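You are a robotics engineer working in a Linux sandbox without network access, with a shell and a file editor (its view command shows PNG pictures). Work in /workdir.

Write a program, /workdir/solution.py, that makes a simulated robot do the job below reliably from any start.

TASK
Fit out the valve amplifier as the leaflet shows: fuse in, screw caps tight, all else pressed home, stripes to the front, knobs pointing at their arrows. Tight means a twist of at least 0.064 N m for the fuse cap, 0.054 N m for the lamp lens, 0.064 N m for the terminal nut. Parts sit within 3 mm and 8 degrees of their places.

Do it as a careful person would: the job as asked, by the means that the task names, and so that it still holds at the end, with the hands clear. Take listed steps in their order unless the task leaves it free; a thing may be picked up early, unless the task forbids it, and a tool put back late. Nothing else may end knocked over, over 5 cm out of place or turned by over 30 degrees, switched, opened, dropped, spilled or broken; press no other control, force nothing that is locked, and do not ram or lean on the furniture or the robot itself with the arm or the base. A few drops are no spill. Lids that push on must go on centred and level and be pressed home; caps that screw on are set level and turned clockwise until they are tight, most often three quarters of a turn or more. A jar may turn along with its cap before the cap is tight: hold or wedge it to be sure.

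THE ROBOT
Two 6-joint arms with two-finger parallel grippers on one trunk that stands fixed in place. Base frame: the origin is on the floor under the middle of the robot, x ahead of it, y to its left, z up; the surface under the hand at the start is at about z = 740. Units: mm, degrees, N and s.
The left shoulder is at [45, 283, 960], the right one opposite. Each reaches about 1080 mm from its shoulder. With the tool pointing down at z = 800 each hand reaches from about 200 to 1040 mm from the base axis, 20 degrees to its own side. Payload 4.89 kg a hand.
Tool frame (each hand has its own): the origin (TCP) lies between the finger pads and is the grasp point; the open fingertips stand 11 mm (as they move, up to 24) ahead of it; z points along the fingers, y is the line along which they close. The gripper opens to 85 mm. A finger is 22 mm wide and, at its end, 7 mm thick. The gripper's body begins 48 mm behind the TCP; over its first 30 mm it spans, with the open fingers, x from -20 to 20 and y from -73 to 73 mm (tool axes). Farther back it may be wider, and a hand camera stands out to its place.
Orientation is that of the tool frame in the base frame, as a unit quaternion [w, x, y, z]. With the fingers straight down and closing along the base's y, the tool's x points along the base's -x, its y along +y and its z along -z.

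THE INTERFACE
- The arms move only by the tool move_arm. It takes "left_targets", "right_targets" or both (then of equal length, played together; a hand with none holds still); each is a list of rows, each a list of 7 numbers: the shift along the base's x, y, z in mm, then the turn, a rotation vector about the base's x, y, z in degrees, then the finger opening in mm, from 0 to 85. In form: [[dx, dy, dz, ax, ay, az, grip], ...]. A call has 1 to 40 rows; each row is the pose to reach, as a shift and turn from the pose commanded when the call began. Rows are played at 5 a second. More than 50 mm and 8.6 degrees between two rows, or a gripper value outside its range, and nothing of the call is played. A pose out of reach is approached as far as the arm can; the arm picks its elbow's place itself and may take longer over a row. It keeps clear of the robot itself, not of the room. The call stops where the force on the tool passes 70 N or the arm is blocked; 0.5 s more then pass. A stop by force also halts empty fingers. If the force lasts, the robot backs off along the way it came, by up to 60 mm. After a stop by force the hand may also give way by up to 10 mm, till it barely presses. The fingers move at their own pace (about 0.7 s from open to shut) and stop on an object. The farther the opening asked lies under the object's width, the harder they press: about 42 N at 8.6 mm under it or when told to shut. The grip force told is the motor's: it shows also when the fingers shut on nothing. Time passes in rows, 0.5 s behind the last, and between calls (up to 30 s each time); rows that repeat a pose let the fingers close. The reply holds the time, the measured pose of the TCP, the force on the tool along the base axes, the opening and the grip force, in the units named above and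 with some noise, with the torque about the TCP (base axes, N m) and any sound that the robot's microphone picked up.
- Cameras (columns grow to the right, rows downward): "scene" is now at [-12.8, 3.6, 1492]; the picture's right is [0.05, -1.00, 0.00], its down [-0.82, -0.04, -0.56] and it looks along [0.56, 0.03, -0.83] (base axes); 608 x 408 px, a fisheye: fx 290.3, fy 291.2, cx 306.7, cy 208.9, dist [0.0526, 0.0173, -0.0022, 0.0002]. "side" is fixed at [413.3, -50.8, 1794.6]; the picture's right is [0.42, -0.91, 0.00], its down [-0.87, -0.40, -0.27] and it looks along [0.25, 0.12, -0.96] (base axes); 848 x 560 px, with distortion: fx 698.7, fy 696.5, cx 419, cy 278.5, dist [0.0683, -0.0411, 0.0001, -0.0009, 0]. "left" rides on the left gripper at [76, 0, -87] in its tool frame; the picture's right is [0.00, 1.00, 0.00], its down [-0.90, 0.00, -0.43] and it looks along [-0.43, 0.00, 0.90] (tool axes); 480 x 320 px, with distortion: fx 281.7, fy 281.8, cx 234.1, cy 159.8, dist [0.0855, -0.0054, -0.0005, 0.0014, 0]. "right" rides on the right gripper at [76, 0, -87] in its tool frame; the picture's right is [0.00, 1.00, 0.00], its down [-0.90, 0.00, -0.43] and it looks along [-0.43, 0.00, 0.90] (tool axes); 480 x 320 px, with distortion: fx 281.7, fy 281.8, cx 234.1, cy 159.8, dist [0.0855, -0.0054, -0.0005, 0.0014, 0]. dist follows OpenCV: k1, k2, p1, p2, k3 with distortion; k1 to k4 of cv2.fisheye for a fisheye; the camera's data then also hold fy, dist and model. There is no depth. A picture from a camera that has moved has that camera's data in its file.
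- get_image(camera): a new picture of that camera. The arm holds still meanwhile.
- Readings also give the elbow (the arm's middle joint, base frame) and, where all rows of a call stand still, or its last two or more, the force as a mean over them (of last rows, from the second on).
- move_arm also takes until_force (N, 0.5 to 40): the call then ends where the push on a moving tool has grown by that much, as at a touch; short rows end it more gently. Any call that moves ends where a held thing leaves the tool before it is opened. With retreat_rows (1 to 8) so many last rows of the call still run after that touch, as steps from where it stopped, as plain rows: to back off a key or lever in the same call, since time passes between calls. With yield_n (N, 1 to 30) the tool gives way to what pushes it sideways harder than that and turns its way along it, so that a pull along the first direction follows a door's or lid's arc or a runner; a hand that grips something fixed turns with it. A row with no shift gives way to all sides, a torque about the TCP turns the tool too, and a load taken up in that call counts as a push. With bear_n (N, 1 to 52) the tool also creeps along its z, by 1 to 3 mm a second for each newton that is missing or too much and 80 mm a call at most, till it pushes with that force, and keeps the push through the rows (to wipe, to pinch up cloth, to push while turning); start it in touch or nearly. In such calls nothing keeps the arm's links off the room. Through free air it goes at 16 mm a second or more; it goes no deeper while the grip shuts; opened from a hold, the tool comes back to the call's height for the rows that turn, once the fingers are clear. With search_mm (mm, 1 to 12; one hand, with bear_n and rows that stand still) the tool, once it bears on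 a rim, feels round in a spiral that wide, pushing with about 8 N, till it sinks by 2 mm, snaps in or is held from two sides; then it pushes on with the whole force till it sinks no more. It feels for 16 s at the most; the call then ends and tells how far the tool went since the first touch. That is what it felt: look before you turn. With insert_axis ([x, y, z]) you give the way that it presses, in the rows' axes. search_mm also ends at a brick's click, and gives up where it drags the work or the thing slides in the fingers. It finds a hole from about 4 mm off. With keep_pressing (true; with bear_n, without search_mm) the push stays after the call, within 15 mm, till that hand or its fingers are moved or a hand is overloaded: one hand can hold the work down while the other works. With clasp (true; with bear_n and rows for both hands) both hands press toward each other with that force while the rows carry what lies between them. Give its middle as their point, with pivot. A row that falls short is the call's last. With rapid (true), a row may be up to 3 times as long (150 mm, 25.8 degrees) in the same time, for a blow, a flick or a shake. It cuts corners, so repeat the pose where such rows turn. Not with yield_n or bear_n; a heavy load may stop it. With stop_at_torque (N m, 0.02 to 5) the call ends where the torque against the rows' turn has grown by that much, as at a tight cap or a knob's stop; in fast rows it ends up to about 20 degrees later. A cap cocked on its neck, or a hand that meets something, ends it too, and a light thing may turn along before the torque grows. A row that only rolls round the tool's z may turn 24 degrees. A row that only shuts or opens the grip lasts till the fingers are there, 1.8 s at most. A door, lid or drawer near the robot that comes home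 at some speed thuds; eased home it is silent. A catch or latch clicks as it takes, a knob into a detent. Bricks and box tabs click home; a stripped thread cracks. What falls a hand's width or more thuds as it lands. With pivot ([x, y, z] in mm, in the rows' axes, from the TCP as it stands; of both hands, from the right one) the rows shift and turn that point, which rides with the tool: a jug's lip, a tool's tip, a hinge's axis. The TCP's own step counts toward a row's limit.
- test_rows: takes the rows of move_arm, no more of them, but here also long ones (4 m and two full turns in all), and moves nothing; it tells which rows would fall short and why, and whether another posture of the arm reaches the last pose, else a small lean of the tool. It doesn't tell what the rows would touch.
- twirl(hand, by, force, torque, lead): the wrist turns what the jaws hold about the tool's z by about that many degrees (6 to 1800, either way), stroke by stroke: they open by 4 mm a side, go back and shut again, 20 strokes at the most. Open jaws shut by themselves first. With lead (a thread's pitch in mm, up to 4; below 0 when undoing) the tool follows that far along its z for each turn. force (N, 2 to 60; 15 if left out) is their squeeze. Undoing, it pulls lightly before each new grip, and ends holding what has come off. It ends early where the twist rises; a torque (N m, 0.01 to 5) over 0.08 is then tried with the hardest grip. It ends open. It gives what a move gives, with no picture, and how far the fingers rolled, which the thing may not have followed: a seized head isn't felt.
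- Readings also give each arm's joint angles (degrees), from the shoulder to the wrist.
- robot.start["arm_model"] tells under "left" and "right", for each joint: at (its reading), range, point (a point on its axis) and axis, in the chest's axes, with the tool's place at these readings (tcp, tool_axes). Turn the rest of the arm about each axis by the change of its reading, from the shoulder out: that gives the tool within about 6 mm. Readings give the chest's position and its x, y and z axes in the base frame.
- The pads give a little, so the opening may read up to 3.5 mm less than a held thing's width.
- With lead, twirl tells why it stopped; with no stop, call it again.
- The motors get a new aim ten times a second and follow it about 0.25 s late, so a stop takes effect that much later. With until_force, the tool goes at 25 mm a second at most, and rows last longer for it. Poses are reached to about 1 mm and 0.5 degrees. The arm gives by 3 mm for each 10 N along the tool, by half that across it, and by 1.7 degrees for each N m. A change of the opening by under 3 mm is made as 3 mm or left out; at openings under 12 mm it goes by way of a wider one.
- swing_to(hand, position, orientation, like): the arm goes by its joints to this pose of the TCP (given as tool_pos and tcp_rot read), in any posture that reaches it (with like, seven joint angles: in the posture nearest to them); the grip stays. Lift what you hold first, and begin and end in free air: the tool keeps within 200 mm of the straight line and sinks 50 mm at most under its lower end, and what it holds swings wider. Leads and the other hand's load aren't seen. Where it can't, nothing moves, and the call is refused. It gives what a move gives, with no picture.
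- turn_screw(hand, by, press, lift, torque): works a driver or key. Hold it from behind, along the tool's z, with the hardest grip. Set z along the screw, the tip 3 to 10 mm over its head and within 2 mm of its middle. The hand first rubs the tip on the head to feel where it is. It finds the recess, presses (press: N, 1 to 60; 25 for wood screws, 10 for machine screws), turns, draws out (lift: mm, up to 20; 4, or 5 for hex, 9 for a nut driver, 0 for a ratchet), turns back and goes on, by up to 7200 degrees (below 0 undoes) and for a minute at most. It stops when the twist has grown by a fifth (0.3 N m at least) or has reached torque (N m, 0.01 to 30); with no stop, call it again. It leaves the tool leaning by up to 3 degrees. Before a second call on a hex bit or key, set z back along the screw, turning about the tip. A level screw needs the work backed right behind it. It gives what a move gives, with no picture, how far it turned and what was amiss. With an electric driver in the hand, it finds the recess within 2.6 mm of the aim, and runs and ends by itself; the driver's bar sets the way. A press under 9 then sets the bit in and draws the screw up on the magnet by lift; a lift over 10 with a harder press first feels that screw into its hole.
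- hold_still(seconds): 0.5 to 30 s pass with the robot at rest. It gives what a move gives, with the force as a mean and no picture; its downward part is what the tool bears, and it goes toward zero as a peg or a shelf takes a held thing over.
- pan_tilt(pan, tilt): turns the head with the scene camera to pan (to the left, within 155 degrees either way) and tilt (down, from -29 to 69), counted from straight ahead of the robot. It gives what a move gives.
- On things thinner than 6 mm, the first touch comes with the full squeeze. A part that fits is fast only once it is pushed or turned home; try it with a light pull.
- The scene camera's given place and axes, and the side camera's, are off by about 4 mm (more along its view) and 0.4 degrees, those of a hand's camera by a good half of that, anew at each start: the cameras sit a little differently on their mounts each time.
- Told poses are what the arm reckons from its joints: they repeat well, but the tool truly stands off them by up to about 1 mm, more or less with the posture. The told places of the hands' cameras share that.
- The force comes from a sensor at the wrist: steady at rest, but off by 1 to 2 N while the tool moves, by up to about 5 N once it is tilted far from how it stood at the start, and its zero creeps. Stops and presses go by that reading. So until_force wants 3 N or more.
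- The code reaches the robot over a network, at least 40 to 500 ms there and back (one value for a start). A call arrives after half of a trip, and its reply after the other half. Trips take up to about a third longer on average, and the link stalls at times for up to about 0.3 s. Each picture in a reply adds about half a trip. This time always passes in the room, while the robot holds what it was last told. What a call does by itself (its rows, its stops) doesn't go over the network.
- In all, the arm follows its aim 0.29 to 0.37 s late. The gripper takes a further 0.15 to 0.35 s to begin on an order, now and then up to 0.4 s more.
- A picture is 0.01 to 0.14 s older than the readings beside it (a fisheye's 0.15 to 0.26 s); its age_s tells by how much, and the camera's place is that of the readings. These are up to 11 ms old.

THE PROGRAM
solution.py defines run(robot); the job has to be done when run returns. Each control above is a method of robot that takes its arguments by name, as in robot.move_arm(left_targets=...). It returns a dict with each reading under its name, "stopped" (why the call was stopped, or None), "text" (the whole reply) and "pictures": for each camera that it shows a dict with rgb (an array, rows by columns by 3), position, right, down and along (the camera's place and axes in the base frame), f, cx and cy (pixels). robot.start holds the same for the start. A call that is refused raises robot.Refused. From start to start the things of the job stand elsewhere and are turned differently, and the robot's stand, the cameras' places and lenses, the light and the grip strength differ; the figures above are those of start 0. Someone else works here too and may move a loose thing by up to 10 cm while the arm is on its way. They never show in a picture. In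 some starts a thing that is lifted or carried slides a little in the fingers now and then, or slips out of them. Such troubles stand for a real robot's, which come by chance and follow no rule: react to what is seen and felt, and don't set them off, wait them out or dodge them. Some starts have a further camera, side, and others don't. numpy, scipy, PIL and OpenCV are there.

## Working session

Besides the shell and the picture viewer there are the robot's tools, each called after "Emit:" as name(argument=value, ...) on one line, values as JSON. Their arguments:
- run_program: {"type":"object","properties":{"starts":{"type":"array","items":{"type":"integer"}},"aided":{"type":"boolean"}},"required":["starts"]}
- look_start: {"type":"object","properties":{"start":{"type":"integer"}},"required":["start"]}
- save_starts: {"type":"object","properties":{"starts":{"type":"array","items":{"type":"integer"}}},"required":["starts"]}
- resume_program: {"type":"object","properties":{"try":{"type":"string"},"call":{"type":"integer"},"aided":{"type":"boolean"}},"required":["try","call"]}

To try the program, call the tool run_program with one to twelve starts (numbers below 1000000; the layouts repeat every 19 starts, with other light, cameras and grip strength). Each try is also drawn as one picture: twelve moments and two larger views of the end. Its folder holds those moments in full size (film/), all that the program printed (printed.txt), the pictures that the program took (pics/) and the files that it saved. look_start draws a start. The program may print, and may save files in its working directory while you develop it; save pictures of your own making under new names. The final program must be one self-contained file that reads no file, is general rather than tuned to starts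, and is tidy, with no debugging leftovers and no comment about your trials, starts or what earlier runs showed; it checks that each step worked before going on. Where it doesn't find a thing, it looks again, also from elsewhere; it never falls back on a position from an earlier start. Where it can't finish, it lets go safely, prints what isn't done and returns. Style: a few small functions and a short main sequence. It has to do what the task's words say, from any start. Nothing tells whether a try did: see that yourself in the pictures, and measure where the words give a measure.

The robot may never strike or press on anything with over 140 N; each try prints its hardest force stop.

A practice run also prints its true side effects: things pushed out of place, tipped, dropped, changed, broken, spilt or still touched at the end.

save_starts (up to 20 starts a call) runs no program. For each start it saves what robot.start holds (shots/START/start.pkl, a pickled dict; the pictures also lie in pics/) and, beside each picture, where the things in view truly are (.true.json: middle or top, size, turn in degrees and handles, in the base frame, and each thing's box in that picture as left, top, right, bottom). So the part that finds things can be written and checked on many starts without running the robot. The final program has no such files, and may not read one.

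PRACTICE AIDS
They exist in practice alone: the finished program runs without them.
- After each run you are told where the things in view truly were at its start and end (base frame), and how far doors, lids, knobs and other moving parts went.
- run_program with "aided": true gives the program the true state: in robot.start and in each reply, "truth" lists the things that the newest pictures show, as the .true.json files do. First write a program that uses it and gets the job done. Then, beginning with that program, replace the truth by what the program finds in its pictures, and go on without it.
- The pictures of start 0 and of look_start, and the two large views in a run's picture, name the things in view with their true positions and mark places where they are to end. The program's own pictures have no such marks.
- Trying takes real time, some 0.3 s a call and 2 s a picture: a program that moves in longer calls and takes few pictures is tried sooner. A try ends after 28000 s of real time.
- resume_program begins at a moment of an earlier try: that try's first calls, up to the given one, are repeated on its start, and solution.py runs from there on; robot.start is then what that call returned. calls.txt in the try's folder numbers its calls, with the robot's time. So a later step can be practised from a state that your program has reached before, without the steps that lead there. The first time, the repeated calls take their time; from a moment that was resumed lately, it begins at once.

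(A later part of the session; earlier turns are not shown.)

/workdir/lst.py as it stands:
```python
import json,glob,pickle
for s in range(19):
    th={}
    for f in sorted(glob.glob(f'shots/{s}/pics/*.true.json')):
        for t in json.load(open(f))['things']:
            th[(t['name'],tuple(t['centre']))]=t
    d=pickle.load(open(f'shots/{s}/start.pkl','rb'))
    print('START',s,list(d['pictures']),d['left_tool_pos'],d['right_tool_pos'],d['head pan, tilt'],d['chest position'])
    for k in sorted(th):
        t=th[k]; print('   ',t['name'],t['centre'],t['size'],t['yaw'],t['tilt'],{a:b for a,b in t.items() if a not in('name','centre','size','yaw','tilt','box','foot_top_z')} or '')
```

View /workdir/pics/side0.png

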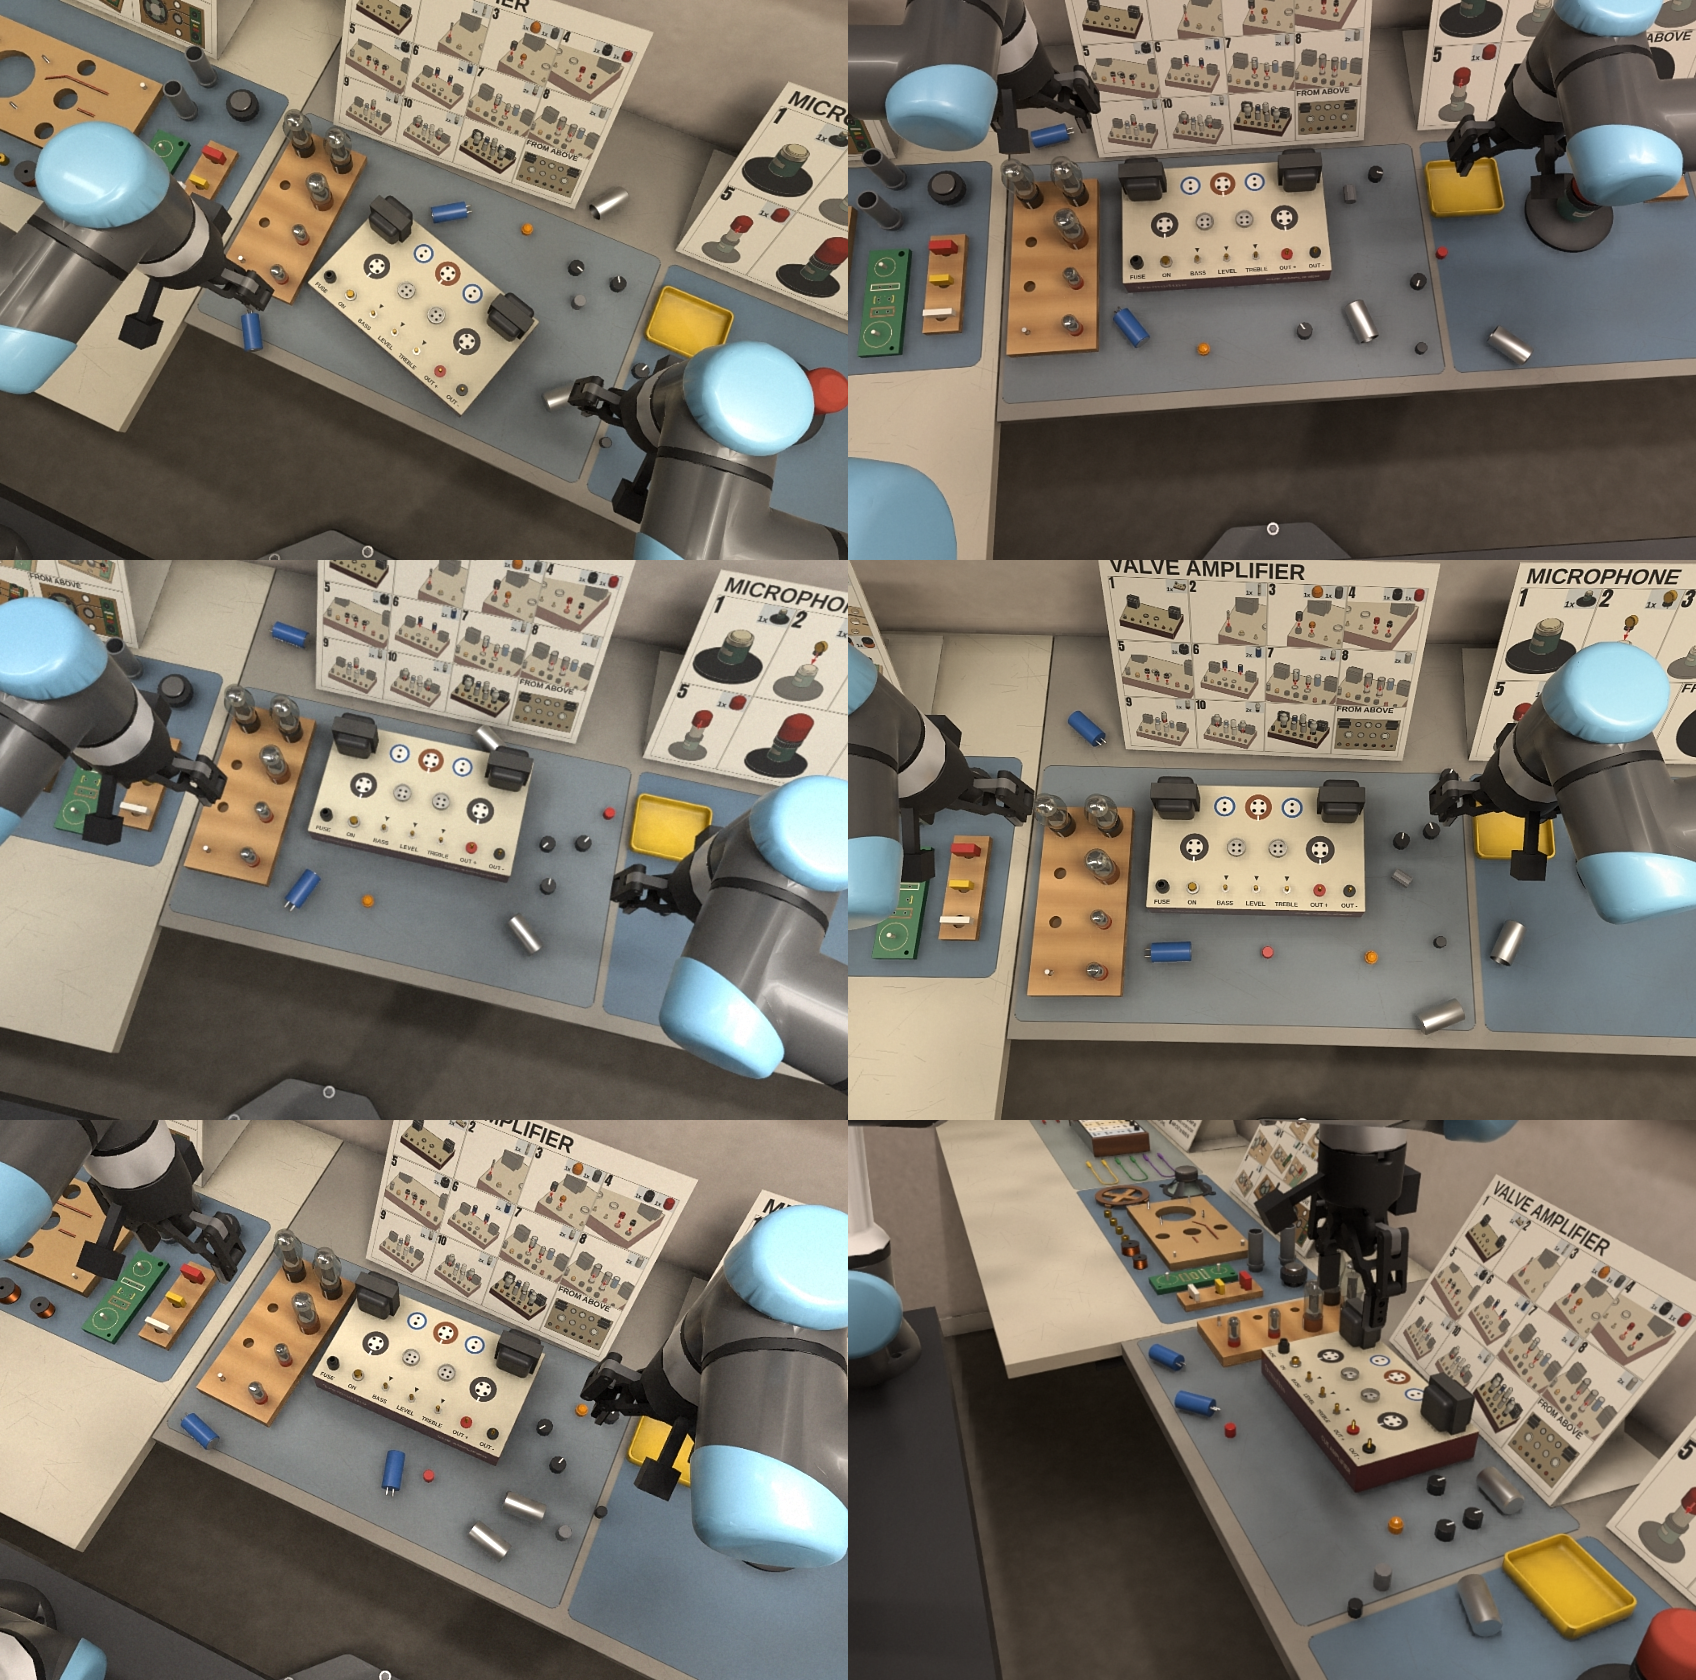

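View /workdir/pics/side1.png

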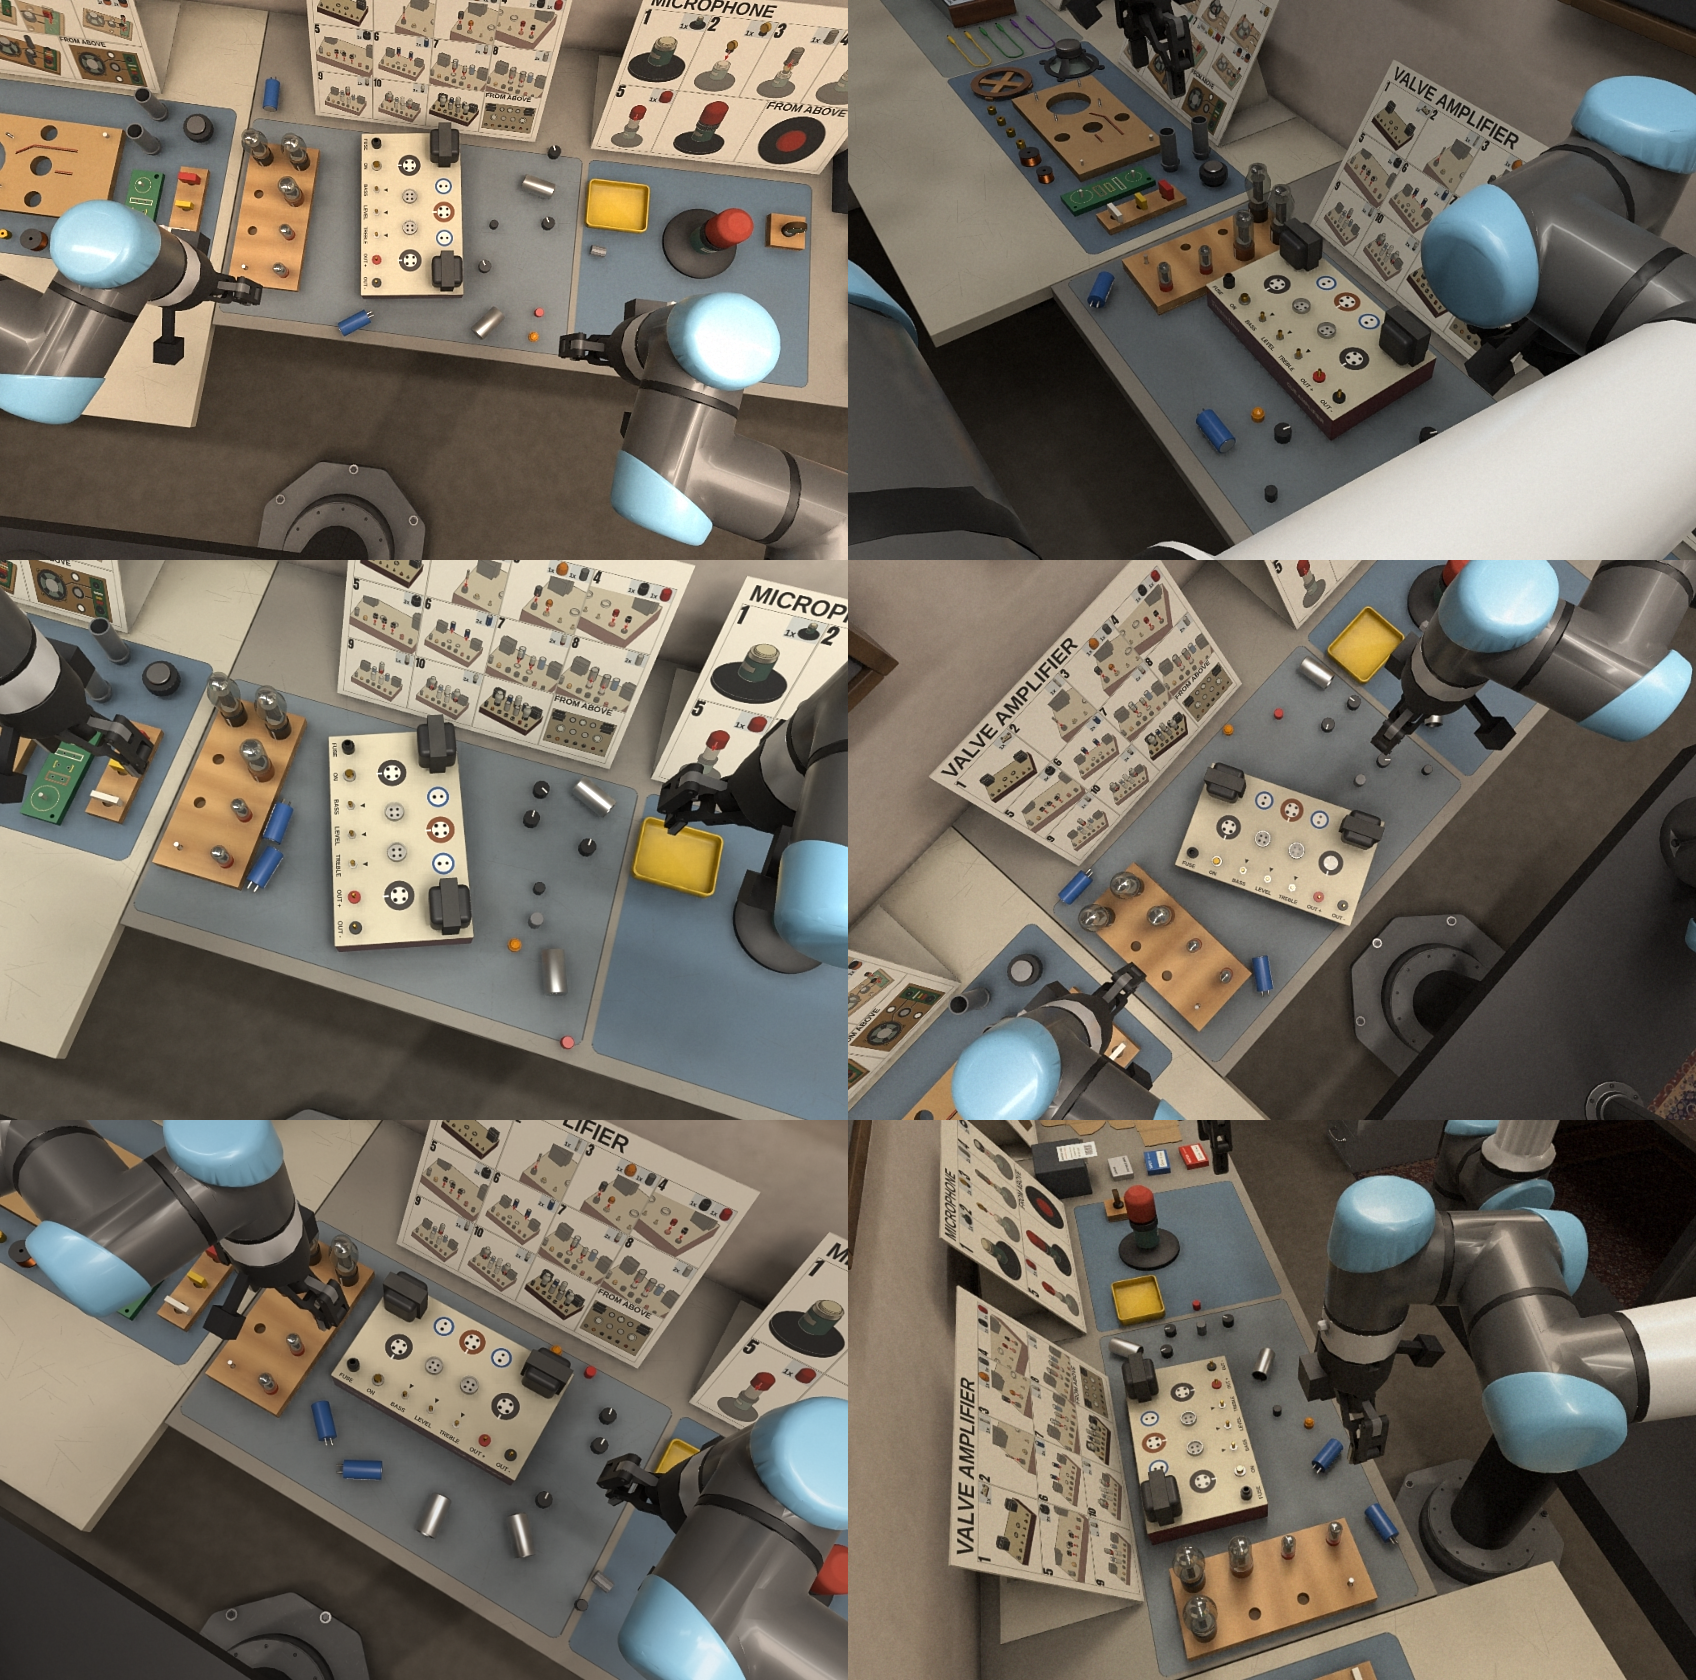

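View /workdir/pics/side2.png

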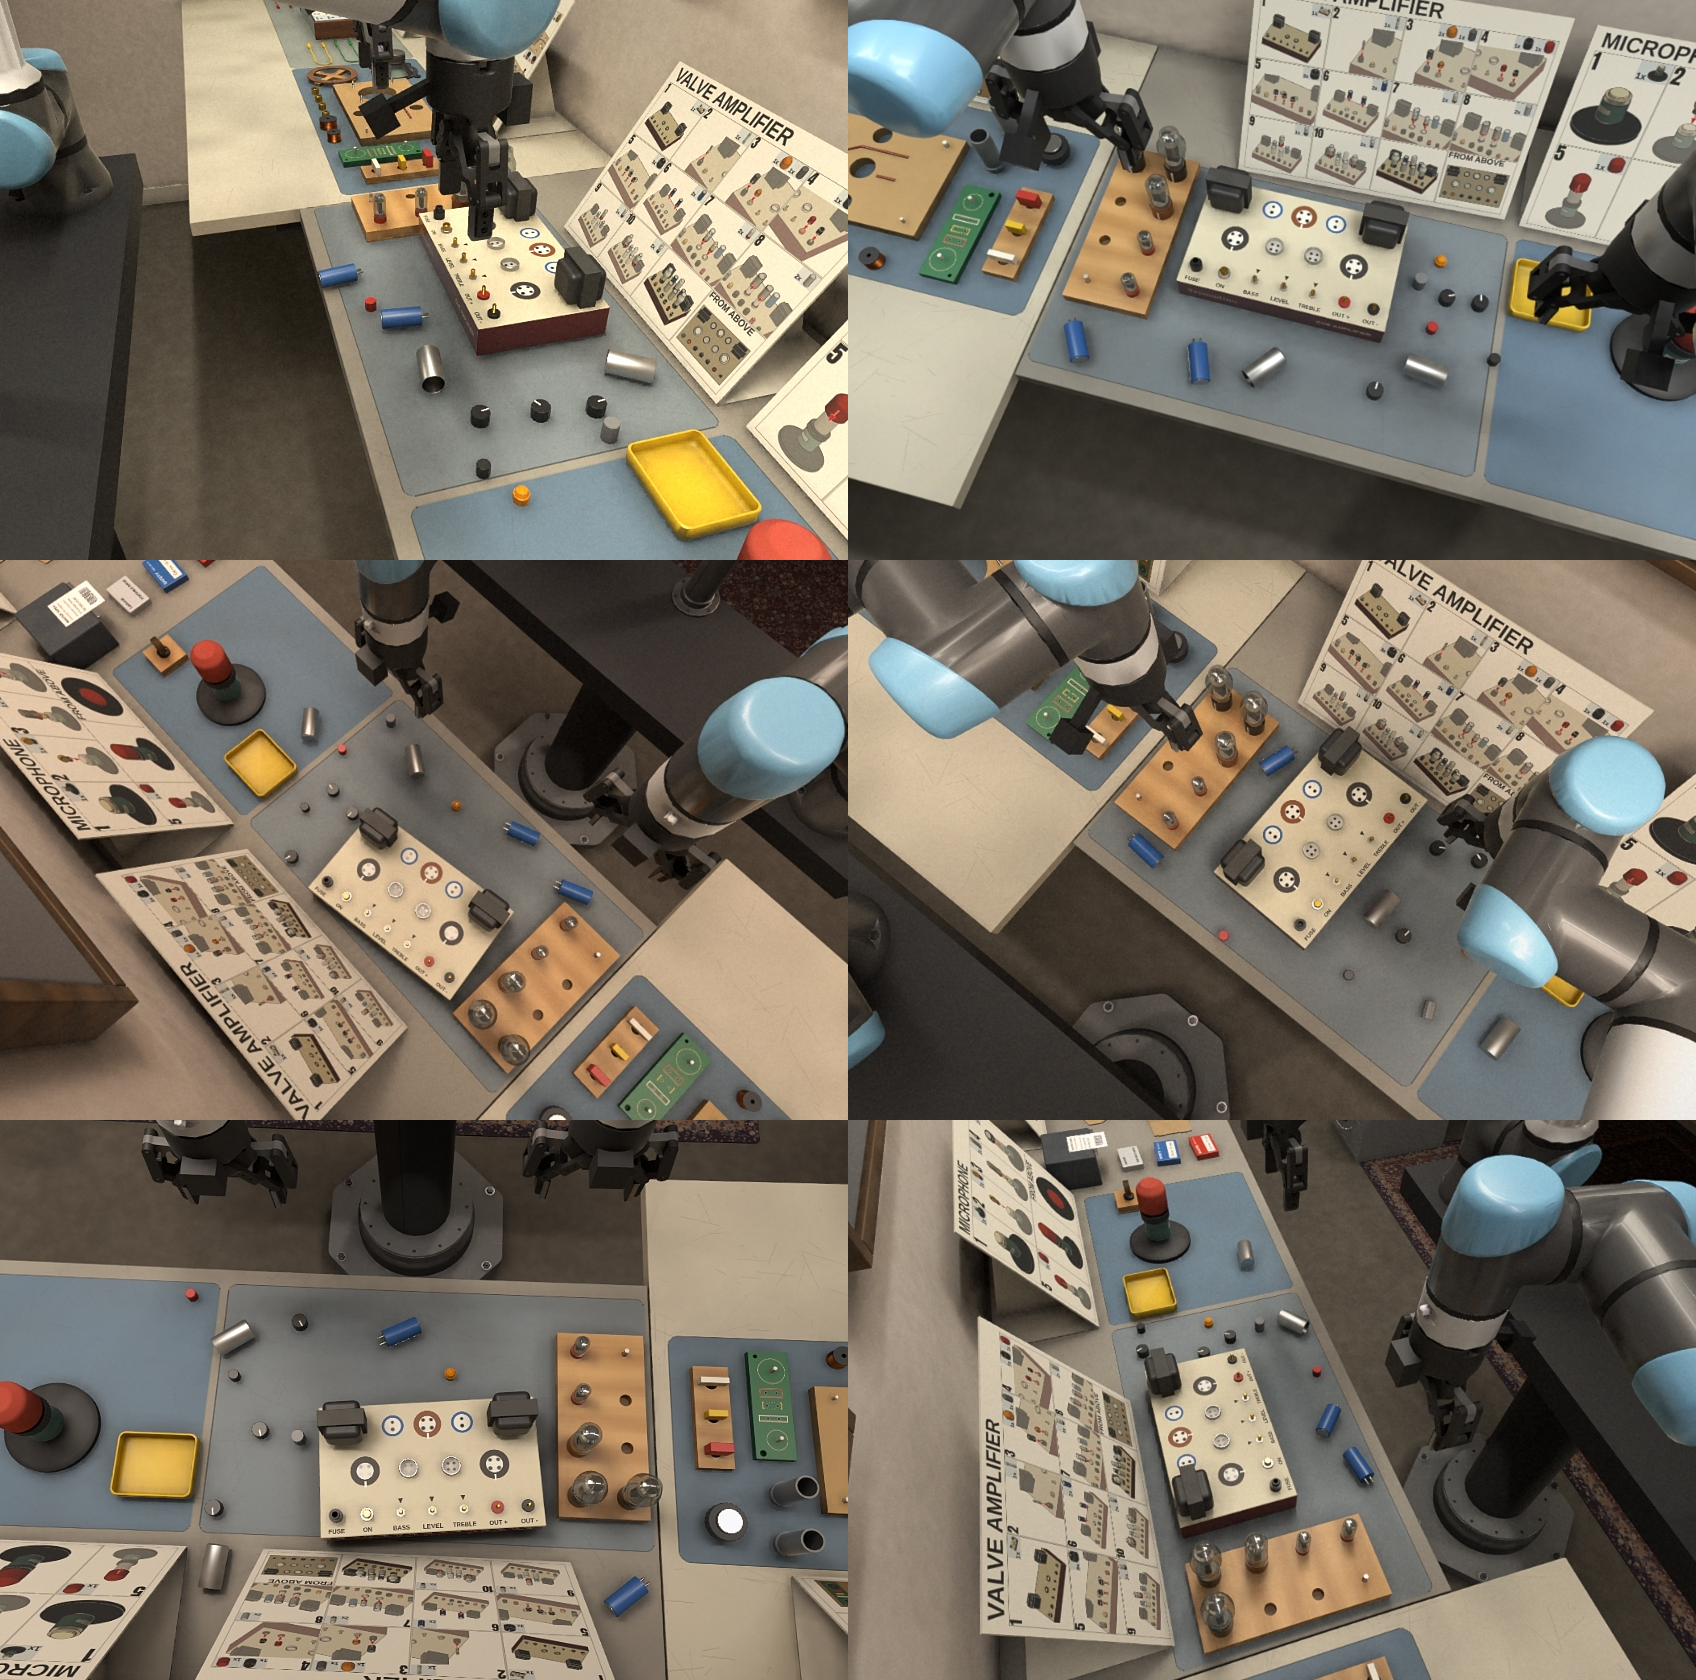

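```bash
cd /workdir; python3 lst.py | grep -E "START|valve|cartridge" | sed -E 's/\[[0-9. ,]*\] (-?[0-9.]+ [0-9]+) *$/ \1/; s/\.0//g' | cut -c1-50 | paste - - - - - - - | sed 's/  */ /g'
```

```text
START 0 ['scene', 'right', 'left', 'side'] [508, 2	 cartridge fuse [595, 334, 760] 90 0	 driver valve [595, 266, 780] 90 0	 driver valve [665, 266, 780] 90 0	 output valve [805, 266, 807] 90 0	 output valve [805, 334, 807] 90 0	 rectifier valve [735, 266, 796] 90 0
START 1 ['scene', 'right', 'left', 'side'] [673.7,	 cartridge fuse [495, 334, 760] 90 0	 driver valve [495, 266, 780] 90 0	 driver valve [565, 266, 780] 90 0	 output valve [705, 266, 807] 90 0	 output valve [705, 334, 807] 90 0	 rectifier valve [635, 266, 796] 90 0
START 2 ['scene', 'right', 'left', 'side'] [541.3,	 cartridge fuse [545, 184, 760] 90 0	 driver valve [545, 116, 780] 90 0	 driver valve [615, 116, 780] 90 0	 output valve [755, 116, 807] 90 0	 output valve [755, 184, 807] 90 0	 rectifier valve [685, 116, 796] 90 0
START 3 ['scene', 'right', 'left', 'side'] [594.8,	 cartridge fuse [462, 373, 760] 91 0	 driver valve [463, 305, 780] 91 0	 driver valve [533, 306, 780] 91 0	 output valve [672, 376, 807] 91 0	 output valve [673, 308, 807] 91 0	 rectifier valve [603, 307, 796] 91 0
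START 4 ['scene', 'right', 'left', 'side'] [512.7,	 cartridge fuse [496, 373, 760] 87 0	 driver valve [493, 305, 780] 87 0	 driver valve [563, 301, 780] 87 0	 output valve [703, 295, 807] 87 0	 output valve [706, 363, 807] 87 0	 rectifier valve [633, 298, 796] 87 0
START 5 ['scene', 'right', 'left', 'side'] [642, 3	 cartridge fuse [584, 384, 760] 90 0	 driver valve [584, 316, 780] 90 0	 driver valve [654, 316, 780] 90 0	 output valve [794, 316, 807] 90 0	 output valve [794, 384, 807] 90 0	 rectifier valve [724, 316, 796] 90 0
START 6 ['scene', 'right', 'left', 'side'] [546.3,	 cartridge fuse [631, 180, 760] 90 0	 driver valve [632, 112, 780] 90 0	 driver valve [702, 113, 780] 90 0	 output valve [841, 182, 807] 90 0	 output valve [842, 114, 807] 90 0	 rectifier valve [772, 113, 796] 90 0
START 7 ['scene', 'right', 'left', 'side'] [598.5,	 cartridge fuse [565, 368, 760] 88 0	 driver valve [563, 300, 780] 88 0	 driver valve [632, 297, 780] 88 0	 output valve [772, 291, 807] 88 0	 output valve [775, 359, 807] 88 0	 rectifier valve [702, 294, 796] 88 0
START 8 ['scene', 'right', 'left', 'side'] [556.1,	 cartridge fuse [545, 284, 760] 90 0	 driver valve [545, 216, 780] 90 0	 driver valve [615, 216, 780] 90 0	 output valve [755, 216, 807] 90 0	 output valve [755, 284, 807] 90 0	 rectifier valve [685, 216, 796] 90 0
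START 9 ['scene', 'right', 'left', 'side'] [570.8,	 cartridge fuse [485, 318, 760] 89 0	 driver valve [484, 250, 780] 89 0	 driver valve [554, 249, 780] 89 0	 output valve [694, 247, 807] 89 0	 output valve [695, 315, 807] 89 0	 rectifier valve [624, 248, 796] 89 0
START 10 ['scene', 'right', 'left', 'side'] [549.2	 cartridge fuse [495, 234, 760] 90 0	 driver valve [495, 166, 780] 90 0	 driver valve [565, 166, 780] 90 0	 output valve [705, 166, 807] 90 0	 output valve [705, 234, 807] 90 0	 rectifier valve [635, 166, 796] 90 0
START 11 ['scene', 'right', 'left', 'side'] [545, 	 cartridge fuse [545, 234, 760] 90 0	 driver valve [545, 166, 780] 90 0	 driver valve [615, 166, 780] 90 0	 output valve [755, 166, 807] 90 0	 output valve [755, 234, 807] 90 0	 rectifier valve [685, 166, 796] 90 0
START 12 ['scene', 'right', 'left', 'side'] [544, 	 cartridge fuse [545, 334, 760] 90 0	 driver valve [545, 266, 780] 90 0	 driver valve [615, 266, 780] 90 0	 output valve [755, 266, 807] 90 0	 output valve [755, 334, 807] 90 0	 rectifier valve [685, 266, 796] 90 0
START 13 ['scene', 'right', 'left', 'side'] [630.1	 cartridge fuse [629, 325, 760] 91 0	 driver valve [630, 257, 780] 91 0	 driver valve [699, 258, 780] 91 0	 output valve [839, 259, 807] 91 0	 output valve [839, 327, 807] 91 0	 rectifier valve [769, 258, 796] 91 0
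START 14 ['scene', 'right', 'left', 'side'] [513.5	 cartridge fuse [545, 334, 760] 90 0	 driver valve [545, 266, 780] 90 0	 driver valve [615, 266, 780] 90 0	 output valve [755, 266, 807] 90 0	 output valve [755, 334, 807] 90 0	 rectifier valve [685, 266, 796] 90 0
START 15 ['scene', 'right', 'left', 'side'] [533.1	 cartridge fuse [495, 234, 760] 90 0	 driver valve [495, 166, 780] 90 0	 driver valve [565, 166, 780] 90 0	 output valve [705, 166, 807] 90 0	 output valve [705, 234, 807] 90 0	 rectifier valve [635, 166, 796] 90 0
START 16 ['scene', 'right', 'left', 'side'] [517.8	 cartridge fuse [595, 334, 760] 90 0	 driver valve [595, 266, 780] 90 0	 driver valve [665, 266, 780] 90 0	 output valve [805, 266, 807] 90 0	 output valve [805, 334, 807] 90 0	 rectifier valve [735, 266, 796] 90 0
START 17 ['scene', 'right', 'left', 'side'] [527.9	 cartridge fuse [595, 284, 760] 90 0	 driver valve [595, 216, 780] 90 0	 driver valve [665, 216, 780] 90 0	 output valve [805, 216, 807] 90 0	 output valve [805, 284, 807] 90 0	 rectifier valve [735, 216, 796] 90 0
START 18 ['scene', 'right', 'left', 'side'] [629, 	 cartridge fuse [645, 284, 760] 90 0	 driver valve [645, 216, 780] 90 0	 driver valve [715, 216, 780] 90 0	 output valve [855, 216, 807] 90 0	 output valve [855, 284, 807] 90 0	 rectifier valve [785, 216, 796] 90 0
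```

```bash
mkdir -p /workdir/dev && cd /workdir && cat > dev/lib0.py <<'E'
import numpy as np, cv2, pickle, time
from scipy.spatial.transform import Rotation as Rot
DOWN=np.array([[-1,0,0],[0,1,0],[0,0,-1.]])
def rz(a): return Rot.from_euler('z',a,degrees=True).as_matrix()
def ry(a): return Rot.from_euler('y',a,degrees=True).as_matrix()
def rx(a): return Rot.from_euler('x',a,degrees=True).as_matrix()
CAM=np.array([76,0,-87.]); CAMTILT=np.degrees(np.arctan2(.4294,.9031))
class Arm:
    def __init__(s,robot,side):
        s.r=robot; s.side=side; s.read(robot.start); s.p=s.mp.copy(); s.R=s.mR.copy(); s.g=s.gap
    def read(s,d):
        s.d=d
        s.mp=np.array(d[s.side+'_tool_pos'],float); q=d[s.side+'_tcp_rot']; s.mR=Rot.from_quat([*q[1:],q[0]]).as_matrix()
        s.gap=d[s.side+'_finger_gap']; s.f=np.array(d[s.side+'_contact_force'])
    def go(s,p=None,R=None,g=None,step=45,astep=8,hold=0,**kw):
        p=s.p if p is None else np.array(p,float); R=s.R if R is None else R; g=s.g if g is None else g
        rv=Rot.from_matrix(R@s.R.T).as_rotvec(degrees=True); dp=p-s.p
        n=max(1,int(np.ceil(max(np.linalg.norm(dp)/step,np.linalg.norm(rv)/astep))))
        rows=[[*(dp*i/n),*(rv*i/n),g] for i in range(1,n+1)]
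        rows+=[rows[-1]]*hold
        d=s.r.move_arm(**{s.side+'_targets':[[float(x) for x in r] for r in rows]},**kw)
        s.read(d); s.g=g
        if d['stopped']: print('STOP',d['stopped']); s.p=s.mp.copy(); s.R=s.mR.copy()
        else: s.p=p.copy(); s.R=R
        return d
    def cam(s,c,R,**kw):
        return s.go(np.array(c,float)-R@CAM,R,**kw)
    def pic(s,name=None):
        d=s.r.get_image(camera=s.side); p=d['pictures'][s.side]
        if name: cv2.imwrite(name+'.png',p['rgb'][...,::-1]); pickle.dump(p,open(name+'.pkl','wb'))
        return p
E
cat dev/lib0.py > solution.py; cat >> solution.py <<'E'
def run(robot):
    A=Arm(robot,'right')
    print(robot.start.keys())
    print(robot.start['truth'])
    L=Arm(robot,'left')
    L.go([500,450,1100])
    t=time.time()
    d=A.go([520,-100,1050]); print(d.keys(), d['text'], d['pictures'].keys(), time.time()-t)
    R=ry(-35)@DOWN
    d=A.cam([500,45,1100],R); print(d['text'])
    A.pic('leaf_all')
    for i,(x,z) in enumerate([(690,1075),(650,1010),(610,950)]):
        for j,y in enumerate([190,95,0,-95]):
            d=A.cam([x,y,z],R); print(d['text'][:20],A.mp,A.f)
            A.pic(f'leaf_{i}{j}')
E
```

```text
(no output)
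```

Emit:
run_program(starts=[1], aided=true)

```text
start 1: the program crashed; ended at 0 s after 1 calls; force stops 0; side effects: none; picture: runs/003_start1/film.png
truly, at the start (base frame, mm): amplifier chassis middle [640.0, 45.0, 793.0], turned -90.0 degrees; cartridge fuse middle [495.0, 334.0, 760.0], turned 90.0 degrees; output valve middle [705.0, 266.0, 807.0], turned 90.0 degrees; output valve middle [705.0, 334.0, 807.0], turned 90.0 degrees; rectifier valve middle [635.0, 266.0, 796.0], turned 90.0 degrees; driver valve middle [495.0, 266.0, 780.0], turned 90.0 degrees; driver valve middle [565.0, 266.0, 780.0], turned 90.0 degrees; filter capacitor middle [819.0, 307.0, 754.0], turned 13.0 degrees; filter capacitor middle [498.0, 192.0, 754.0], turned 126.0 degrees; screening can middle [431.0, -351.0, 755.0], turned 48.0 degrees; screening can middle [480.0, -144.0, 755.0], turned -162.0 degrees; pointer knob middle [720.0, -194.0, 748.0], turned 161.0 degrees; pointer knob middle [538.0, -236.0, 748.0], turned 64.0 degrees; pointer knob middle [473.0, -61.0, 748.0], turned -59.0 degrees; fuse cap middle [687.0, -150.0, 749.0], turned -180.0 degrees; lamp lens middle [457.0, 87.0, 749.0], turned -166.0 degrees
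truly, at the end (base frame, mm): amplifier chassis middle [640.0, 45.0, 793.0], turned -90.0 degrees; cartridge fuse middle [495.0, 334.0, 760.0], turned 90.0 degrees; output valve middle [705.0, 266.0, 807.0], turned 90.0 degrees; output valve middle [705.0, 334.0, 807.0], turned 90.0 degrees; rectifier valve middle [635.0, 266.0, 796.0], turned 90.0 degrees; driver valve middle [495.0, 266.0, 780.0], turned 90.0 degrees; driver valve middle [565.0, 266.0, 780.0], turned 90.0 degrees; filter capacitor middle [819.0, 307.0, 754.0], turned 13.0 degrees; filter capacitor middle [498.0, 192.0, 754.0], turned 126.0 degrees; screening can middle [431.0, -351.0, 755.0], turned 48.0 degrees; screening can middle [480.0, -144.0, 755.0], turned -162.0 degrees; pointer knob middle [720.0, -194.0, 748.0], turned 161.0 degrees; pointer knob middle [538.0, -236.0, 748.0], turned 64.0 degrees; pointer knob middle [473.0, -61.0, 748.0], turned -59.0 degrees; fuse cap middle [687.0, -150.0, 749.0], turned -180.0 degrees; lamp lens middle [457.0, 87.0, 749.0], turned -166.0 degrees
 'size': [43.0, 43.0, 122.0], 'yaw': 90.0, 'tilt': 0, 'foot_top_z': [746.0, 868.0]}, {'name': 'rectifier valve', 'centre': [635.0, 266.0, 796.0], 'size': [34.0, 34.0, 100.0], 'yaw': 90.0, 'tilt': 0, 'foot_top_z': [746.0, 846.0]}, {'name': 'driver valve', 'centre': [495.0, 266.0, 780.0], 'size': [21.0, 21.0, 60.0], 'yaw': 90.0, 'tilt': 0, 'foot_top_z': [750.0, 810.0]}, {'name': 'driver valve', 'centre': [565.0, 266.0, 780.0], 'size': [21.0, 21.0, 60.0], 'yaw': 90.0, 'tilt': 0, 'foot_top_z': [750.0, 810.0]}, {'name': 'filter capacitor', 'centre': [819.0, 307.0, 754.0], 'size': [27.0, 27.0, 65.0], 'yaw': 13.0, 'tilt': 90, 'foot_top_z': [737.0, 770.0]}, {'name': 'filter capacitor', 'centre': [498.0, 192.0, 754.0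], 'size': [27.0, 27.0, 65.0], 'yaw': 126.0, 'tilt': 90, 'foot_top_z': [735.0, 773.0]}, {'name': 'screening can', 'centre': [431.0, -351.0, 755.0], 'size': [30.0, 30.0, 58.0], 'yaw': 48.0, 'tilt': 90, 'foot_top_z': [740.0, 770.0]}, {'name': 'screening can', 'centre': [480.0, -144.0, 755.0], 'size': [30.0, 30.0, 58.0], 'yaw': -162.0, 'tilt': 90, 'foot_top_z': [740.0, 770.0]}, {'name': 'pointer knob', 'centre': [720.0, -194.0, 748.0], 'size': [23.0, 23.0, 17.0], 'yaw': 161.0, 'tilt': 0, 'foot_top_z': [740.0, 757.0]}, {'name': 'pointer knob', 'centre': [538.0, -236.0, 748.0], 'size': [23.0, 23.0, 17.0], 'yaw': 64.0, 'tilt': 0, 'foot_top_z': [740.0, 757.0]}, {'name': 'pointer knob', 'centre': [473.0, -61.0, 748.0], 'size': [23.0, 23.0, 17.0], 'yaw': -59.0, 'tilt': 0, 'foot_top_z': [740.0, 757.0]}, {'name': 'fuse cap', 'centre': [687.0, -150.0, 749.0], 'size': [19.0, 19.0, 26.0], 'yaw': -180.0, 'tilt': 90, 'foot_top_z': [740.0, 759.0]}, {'name': 'lamp lens', 'centre': [457.0, 87.0, 749.0], 'size': [18.0, 18.0, 18.0], 'yaw': -166.0, 'tilt': 0, 'foot_top_z': [740.0, 758.0]}]
Traceback (most recent call last):
  File "solution.py", line 37, in run
    L.go([500,450,1100])
    ~~~~^^^^^^^^^^^^^^^^
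  File "solution.py", line 21, in go
    d=s.r.move_arm(**{s.side+'_targets':[[float(x) for x in r] for r in rows]},**kw)
Refused: 85.1 is not a number from 0 to 85
```

```bash
cd /workdir && sed -i 's/s.g=s.gap$/s.g=min(85,s.gap)/' dev/lib0.py solution.py && sed -i "/print(robot.start\['truth'\])/d" solution.py
```

```text
(no output)
```

Emit:
run_program(starts=[1], aided=true)

```text
start 1: the program ran to its end; ended at 27 s after 28 calls; force stops 0; side effects: none; picture: runs/004_start1/film.png
truly, at the start (base frame, mm): amplifier chassis middle [640.0, 45.0, 793.0], turned -90.0 degrees; cartridge fuse middle [495.0, 334.0, 760.0], turned 90.0 degrees; output valve middle [705.0, 266.0, 807.0], turned 90.0 degrees; output valve middle [705.0, 334.0, 807.0], turned 90.0 degrees; rectifier valve middle [635.0, 266.0, 796.0], turned 90.0 degrees; driver valve middle [495.0, 266.0, 780.0], turned 90.0 degrees; driver valve middle [565.0, 266.0, 780.0], turned 90.0 degrees; filter capacitor middle [819.0, 307.0, 754.0], turned 13.0 degrees; filter capacitor middle [498.0, 192.0, 754.0], turned 126.0 degrees; screening can middle [431.0, -351.0, 755.0], turned 48.0 degrees; screening can middle [480.0, -144.0, 755.0], turned -162.0 degrees; pointer knob middle [720.0, -194.0, 748.0], turned 161.0 degrees; pointer knob middle [538.0, -236.0, 748.0], turned 64.0 degrees; pointer knob middle [473.0, -61.0, 748.0], turned -59.0 degrees; fuse cap middle [687.0, -150.0, 749.0], turned -180.0 degrees; lamp lens middle [457.0, 87.0, 749.0], turned -166.0 degrees
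truly, at the end (base frame, mm): amplifier chassis middle [640.0, 45.0, 793.0], turned -90.0 degrees; cartridge fuse middle [495.0, 334.0, 760.0], turned 90.0 degrees; output valve middle [705.0, 266.0, 807.0], turned 90.0 degrees; output valve middle [705.0, 334.0, 807.0], turned 90.0 degrees; rectifier valve middle [635.0, 266.0, 796.0], turned 90.0 degrees; driver valve middle [495.0, 266.0, 780.0], turned 90.0 degrees; driver valve middle [565.0, 266.0, 780.0], turned 90.0 degrees; filter capacitor middle [819.0, 307.0, 754.0], turned 13.0 degrees; filter capacitor middle [498.0, 192.0, 754.0], turned 126.0 degrees; screening can middle [431.0, -351.0, 755.0], turned 48.0 degrees; screening can middle [480.0, -144.0, 755.0], turned -162.0 degrees; pointer knob middle [720.0, -194.0, 748.0], turned 161.0 degrees; pointer knob middle [538.0, -236.0, 748.0], turned 64.0 degrees; pointer knob middle [473.0, -61.0, 748.0], turned -59.0 degrees; fuse cap middle [687.0, -150.0, 749.0], turned -180.0 degrees; lamp lens middle [457.0, 87.0, 749.0], turned -166.0 degrees
ow', "right joints allow a turn about the tool's z of", 'chest position', 'chest axes', 'head pan, tilt', 'truth', 'pictures']) t: 4.0
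left_tool_pos: [500.1, 450.0, 1100.1]
left_tcp_rot: [-0.001, 0.0, 1.0, 0.0]
left_contact_force: [0.9, -0.5, -0.9]
left_moment: [0.07, 0.13, -0.02]
left_finger_gap: 85.1
left_grip_force: 0.0
left_joint angles: [-21.6, -9.4, 0.0, 104.8, 95.3, 90.0, -21.5]
left_elbow: [-1.9, 387.8, 1379.1]
right_tool_pos: [519.8, -100.3, 1049.6]
right_tcp_rot: [0.001, 0.0, 1.0, -0.002]
right_contact_force: [-0.4, -0.2, 0.4]
right_moment: [0.03, -0.05, 0.0]
right_finger_gap: 85.1
right_grip_force: 0.0
right_joint angles: [21.1, 8.4, 0.0, 94.8, 103.2, 90.2, 21.0]
right_elbow: [114.9, -391.2, 1380.0]
right joints allow a turn about the tool's z of: [150.0, -190.0]
chest position: [-0.2, -0.1, 960.1]
chest axes: [[1.0, 0.0, 0.0], [0.0, 1.0, -0.0001], [0.0, 0.0001, 1.0]]
head pan, tilt: [14.7, 60.8] dict_keys([]) 0.7064177989959717
t: 5.8
left_tool_pos: [500.2, 450.0, 1100.1]
left_tcp_rot: [-0.001, 0.0, 1.0, 0.0]
left_contact_force: [0.9, -0.3, -1.0]
left_moment: [0.05, 0.12, -0.03]
left_finger_gap: 85.1
left_grip_force: 0.0
left_joint angles: [-21.6, -9.4, 0.0, 104.8, 95.3, 90.0, -21.5]
left_elbow: [-1.9, 387.8, 1379.1]
right_tool_pos: [611.3, 45.1, 1072.0]
right_tcp_rot: [0.298, 0.001, 0.955, 0.001]
right_contact_force: [-0.5, -0.2, -0.8]
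right_moment: [0.05, -0.18, 0.03]
right_finger_gap: 85.1
right_grip_force: 0.1
right_joint angles: [35.9, 21.0, 0.0, 89.1, 139.4, 109.5, 31.0]
right_elbow: [179.0, -325.1, 1357.0]
right joints allow a turn about the tool's z of: [140.0, -200.0]
chest position: [-0.1, -0.1, 960.1]
chest axes: [[1.0, 0.0001, 0.0], [-0.0001, 1.0, -0.0001], [0.0, 0.0001, 1.0]]
head pan, tilt: [14.7, 60.8]
t: 7.9
left_tool_pos [ 802.2  190.3 1047.4] [ 0.   0.1 -0.3]
t: 9.4
left_tool_pos [ 801.8   94.7 1046.9] [ 0.3 -0.3 -0.7]
t: 11.0
left_tool_po [8.0200e+02 1.0000e-01 1.0472e+03] [ 0.3 -0.6 -1. ]
t: 12.5
left_tool_po [ 801.8  -95.5 1047.1] [-0.1 -0.1 -0.2]
t: 14.8
left_tool_po [761.7 190.2 982.3] [ 0.1 -0.2 -0.1]
t: 16.4
left_tool_po [762.2  94.9 982. ] [0.2 0.1 0.1]
t: 17.9
left_tool_po [7.627e+02 1.000e-01 9.821e+02] [ 0.1 -0.6 -0.8]
t: 19.4
left_tool_po [762.4 -94.6 982.1] [ 0.1 -0.2 -0.7]
t: 21.8
left_tool_po [722.2 190.6 922.7] [ 0.6 -0.1 -0.1]
t: 23.3
left_tool_po [722.4  95.1 922.4] [ 0.  -0.1 -0.6]
t: 24.9
left_tool_po [7.222e+02 2.000e-01 9.221e+02] [ 0.4 -0.6 -0.3]
t: 26.4
left_tool_po [722.3 -95.6 922.6] [ 0.3 -0.4 -0.5]
```

```bash
cd /workdir; d=$(ls -d runs/* | tail -1); ls $d $d/pics; cat $d/calls.txt | cut -c1-200 | head -20
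```

```text
runs/004_start1:
calls.txt
film
film.png
leaf_00.pkl
leaf_00.png
leaf_01.pkl
leaf_01.png
leaf_02.pkl
leaf_02.png
leaf_03.pkl
leaf_03.png
leaf_10.pkl
leaf_10.png
leaf_11.pkl
leaf_11.png
leaf_12.pkl
leaf_12.png
leaf_13.pkl
leaf_13.png
leaf_20.pkl
leaf_20.png
leaf_21.pkl
leaf_21.png
leaf_22.pkl
leaf_22.png
leaf_23.pkl
leaf_23.png
leaf_all.pkl
leaf_all.png
pics
printed.txt
solution.py

runs/004_start1/pics:
000_left.json
000_left.png
000_right.json
000_right.png
000_scene.json
000_scene.png
000_side.json
000_side.png
005_right.json
005_right.png
007_right.json
007_right.png
009_right.json
009_right.png
012_right.json
012_right.png
014_right.json
014_right.png
016_right.json
016_right.png
019_right.json
019_right.png
021_right.json
021_right.png
023_right.json
023_right.png
026_right.json
026_right.png
028_right.json
028_right.png
030_right.json
030_right.png
032_right.json
032_right.png
1 2.2 s move_arm
2 4.0 s move_arm
3 5.8 s move_arm
4 5.8 s get_image
5 7.9 s move_arm
6 8.0 s get_image
7 9.4 s move_arm
8 9.5 s get_image
9 11.0 s move_arm
10 11.1 s get_image
11 12.5 s move_arm
12 12.6 s get_image
13 14.8 s move_arm
14 14.9 s get_image
15 16.4 s move_arm
16 16.4 s get_image
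17 17.9 s move_arm
18 18.0 s get_image
19 19.4 s move_arm
20 19.5 s get_image
```

```bash
cd /workdir; cat > dev/mont.py <<'E'
import sys,cv2,numpy as np
# mont.py out cols scale rot180 files...
out,cols,sc,rot=sys.argv[1],int(sys.argv[2]),float(sys.argv[3]),int(sys.argv[4])
ims=[]
for f in sys.argv[5:]:
    i=cv2.imread(f)
    if rot: i=i[::-1,::-1]
    i=cv2.resize(i,None,fx=sc,fy=sc,interpolation=cv2.INTER_CUBIC if sc>=1 else cv2.INTER_AREA)
    cv2.putText(i,f.split('/')[-1][:-4],(4,14),0,.5,(0,255,255),1)
    ims.append(i)
H=max(i.shape[0] for i in ims);W=max(i.shape[1] for i in ims)
ims=[np.pad(i,((0,H-i.shape[0]),(0,W-i.shape[1]),(0,0))) for i in ims]
while len(ims)%cols: ims.append(np.zeros_like(ims[0]))
cv2.imwrite(out,np.vstack([np.hstack(ims[i:i+cols]) for i in range(0,len(ims),cols)]))
E
d=runs/004_start1; python3 dev/mont.py pics/a.png 4 1 1 $d/leaf_[012]?.png;python3 dev/mont.py pics/b.png 1 2.5 1 $d/leaf_all.png
```

```text
(no output)
```

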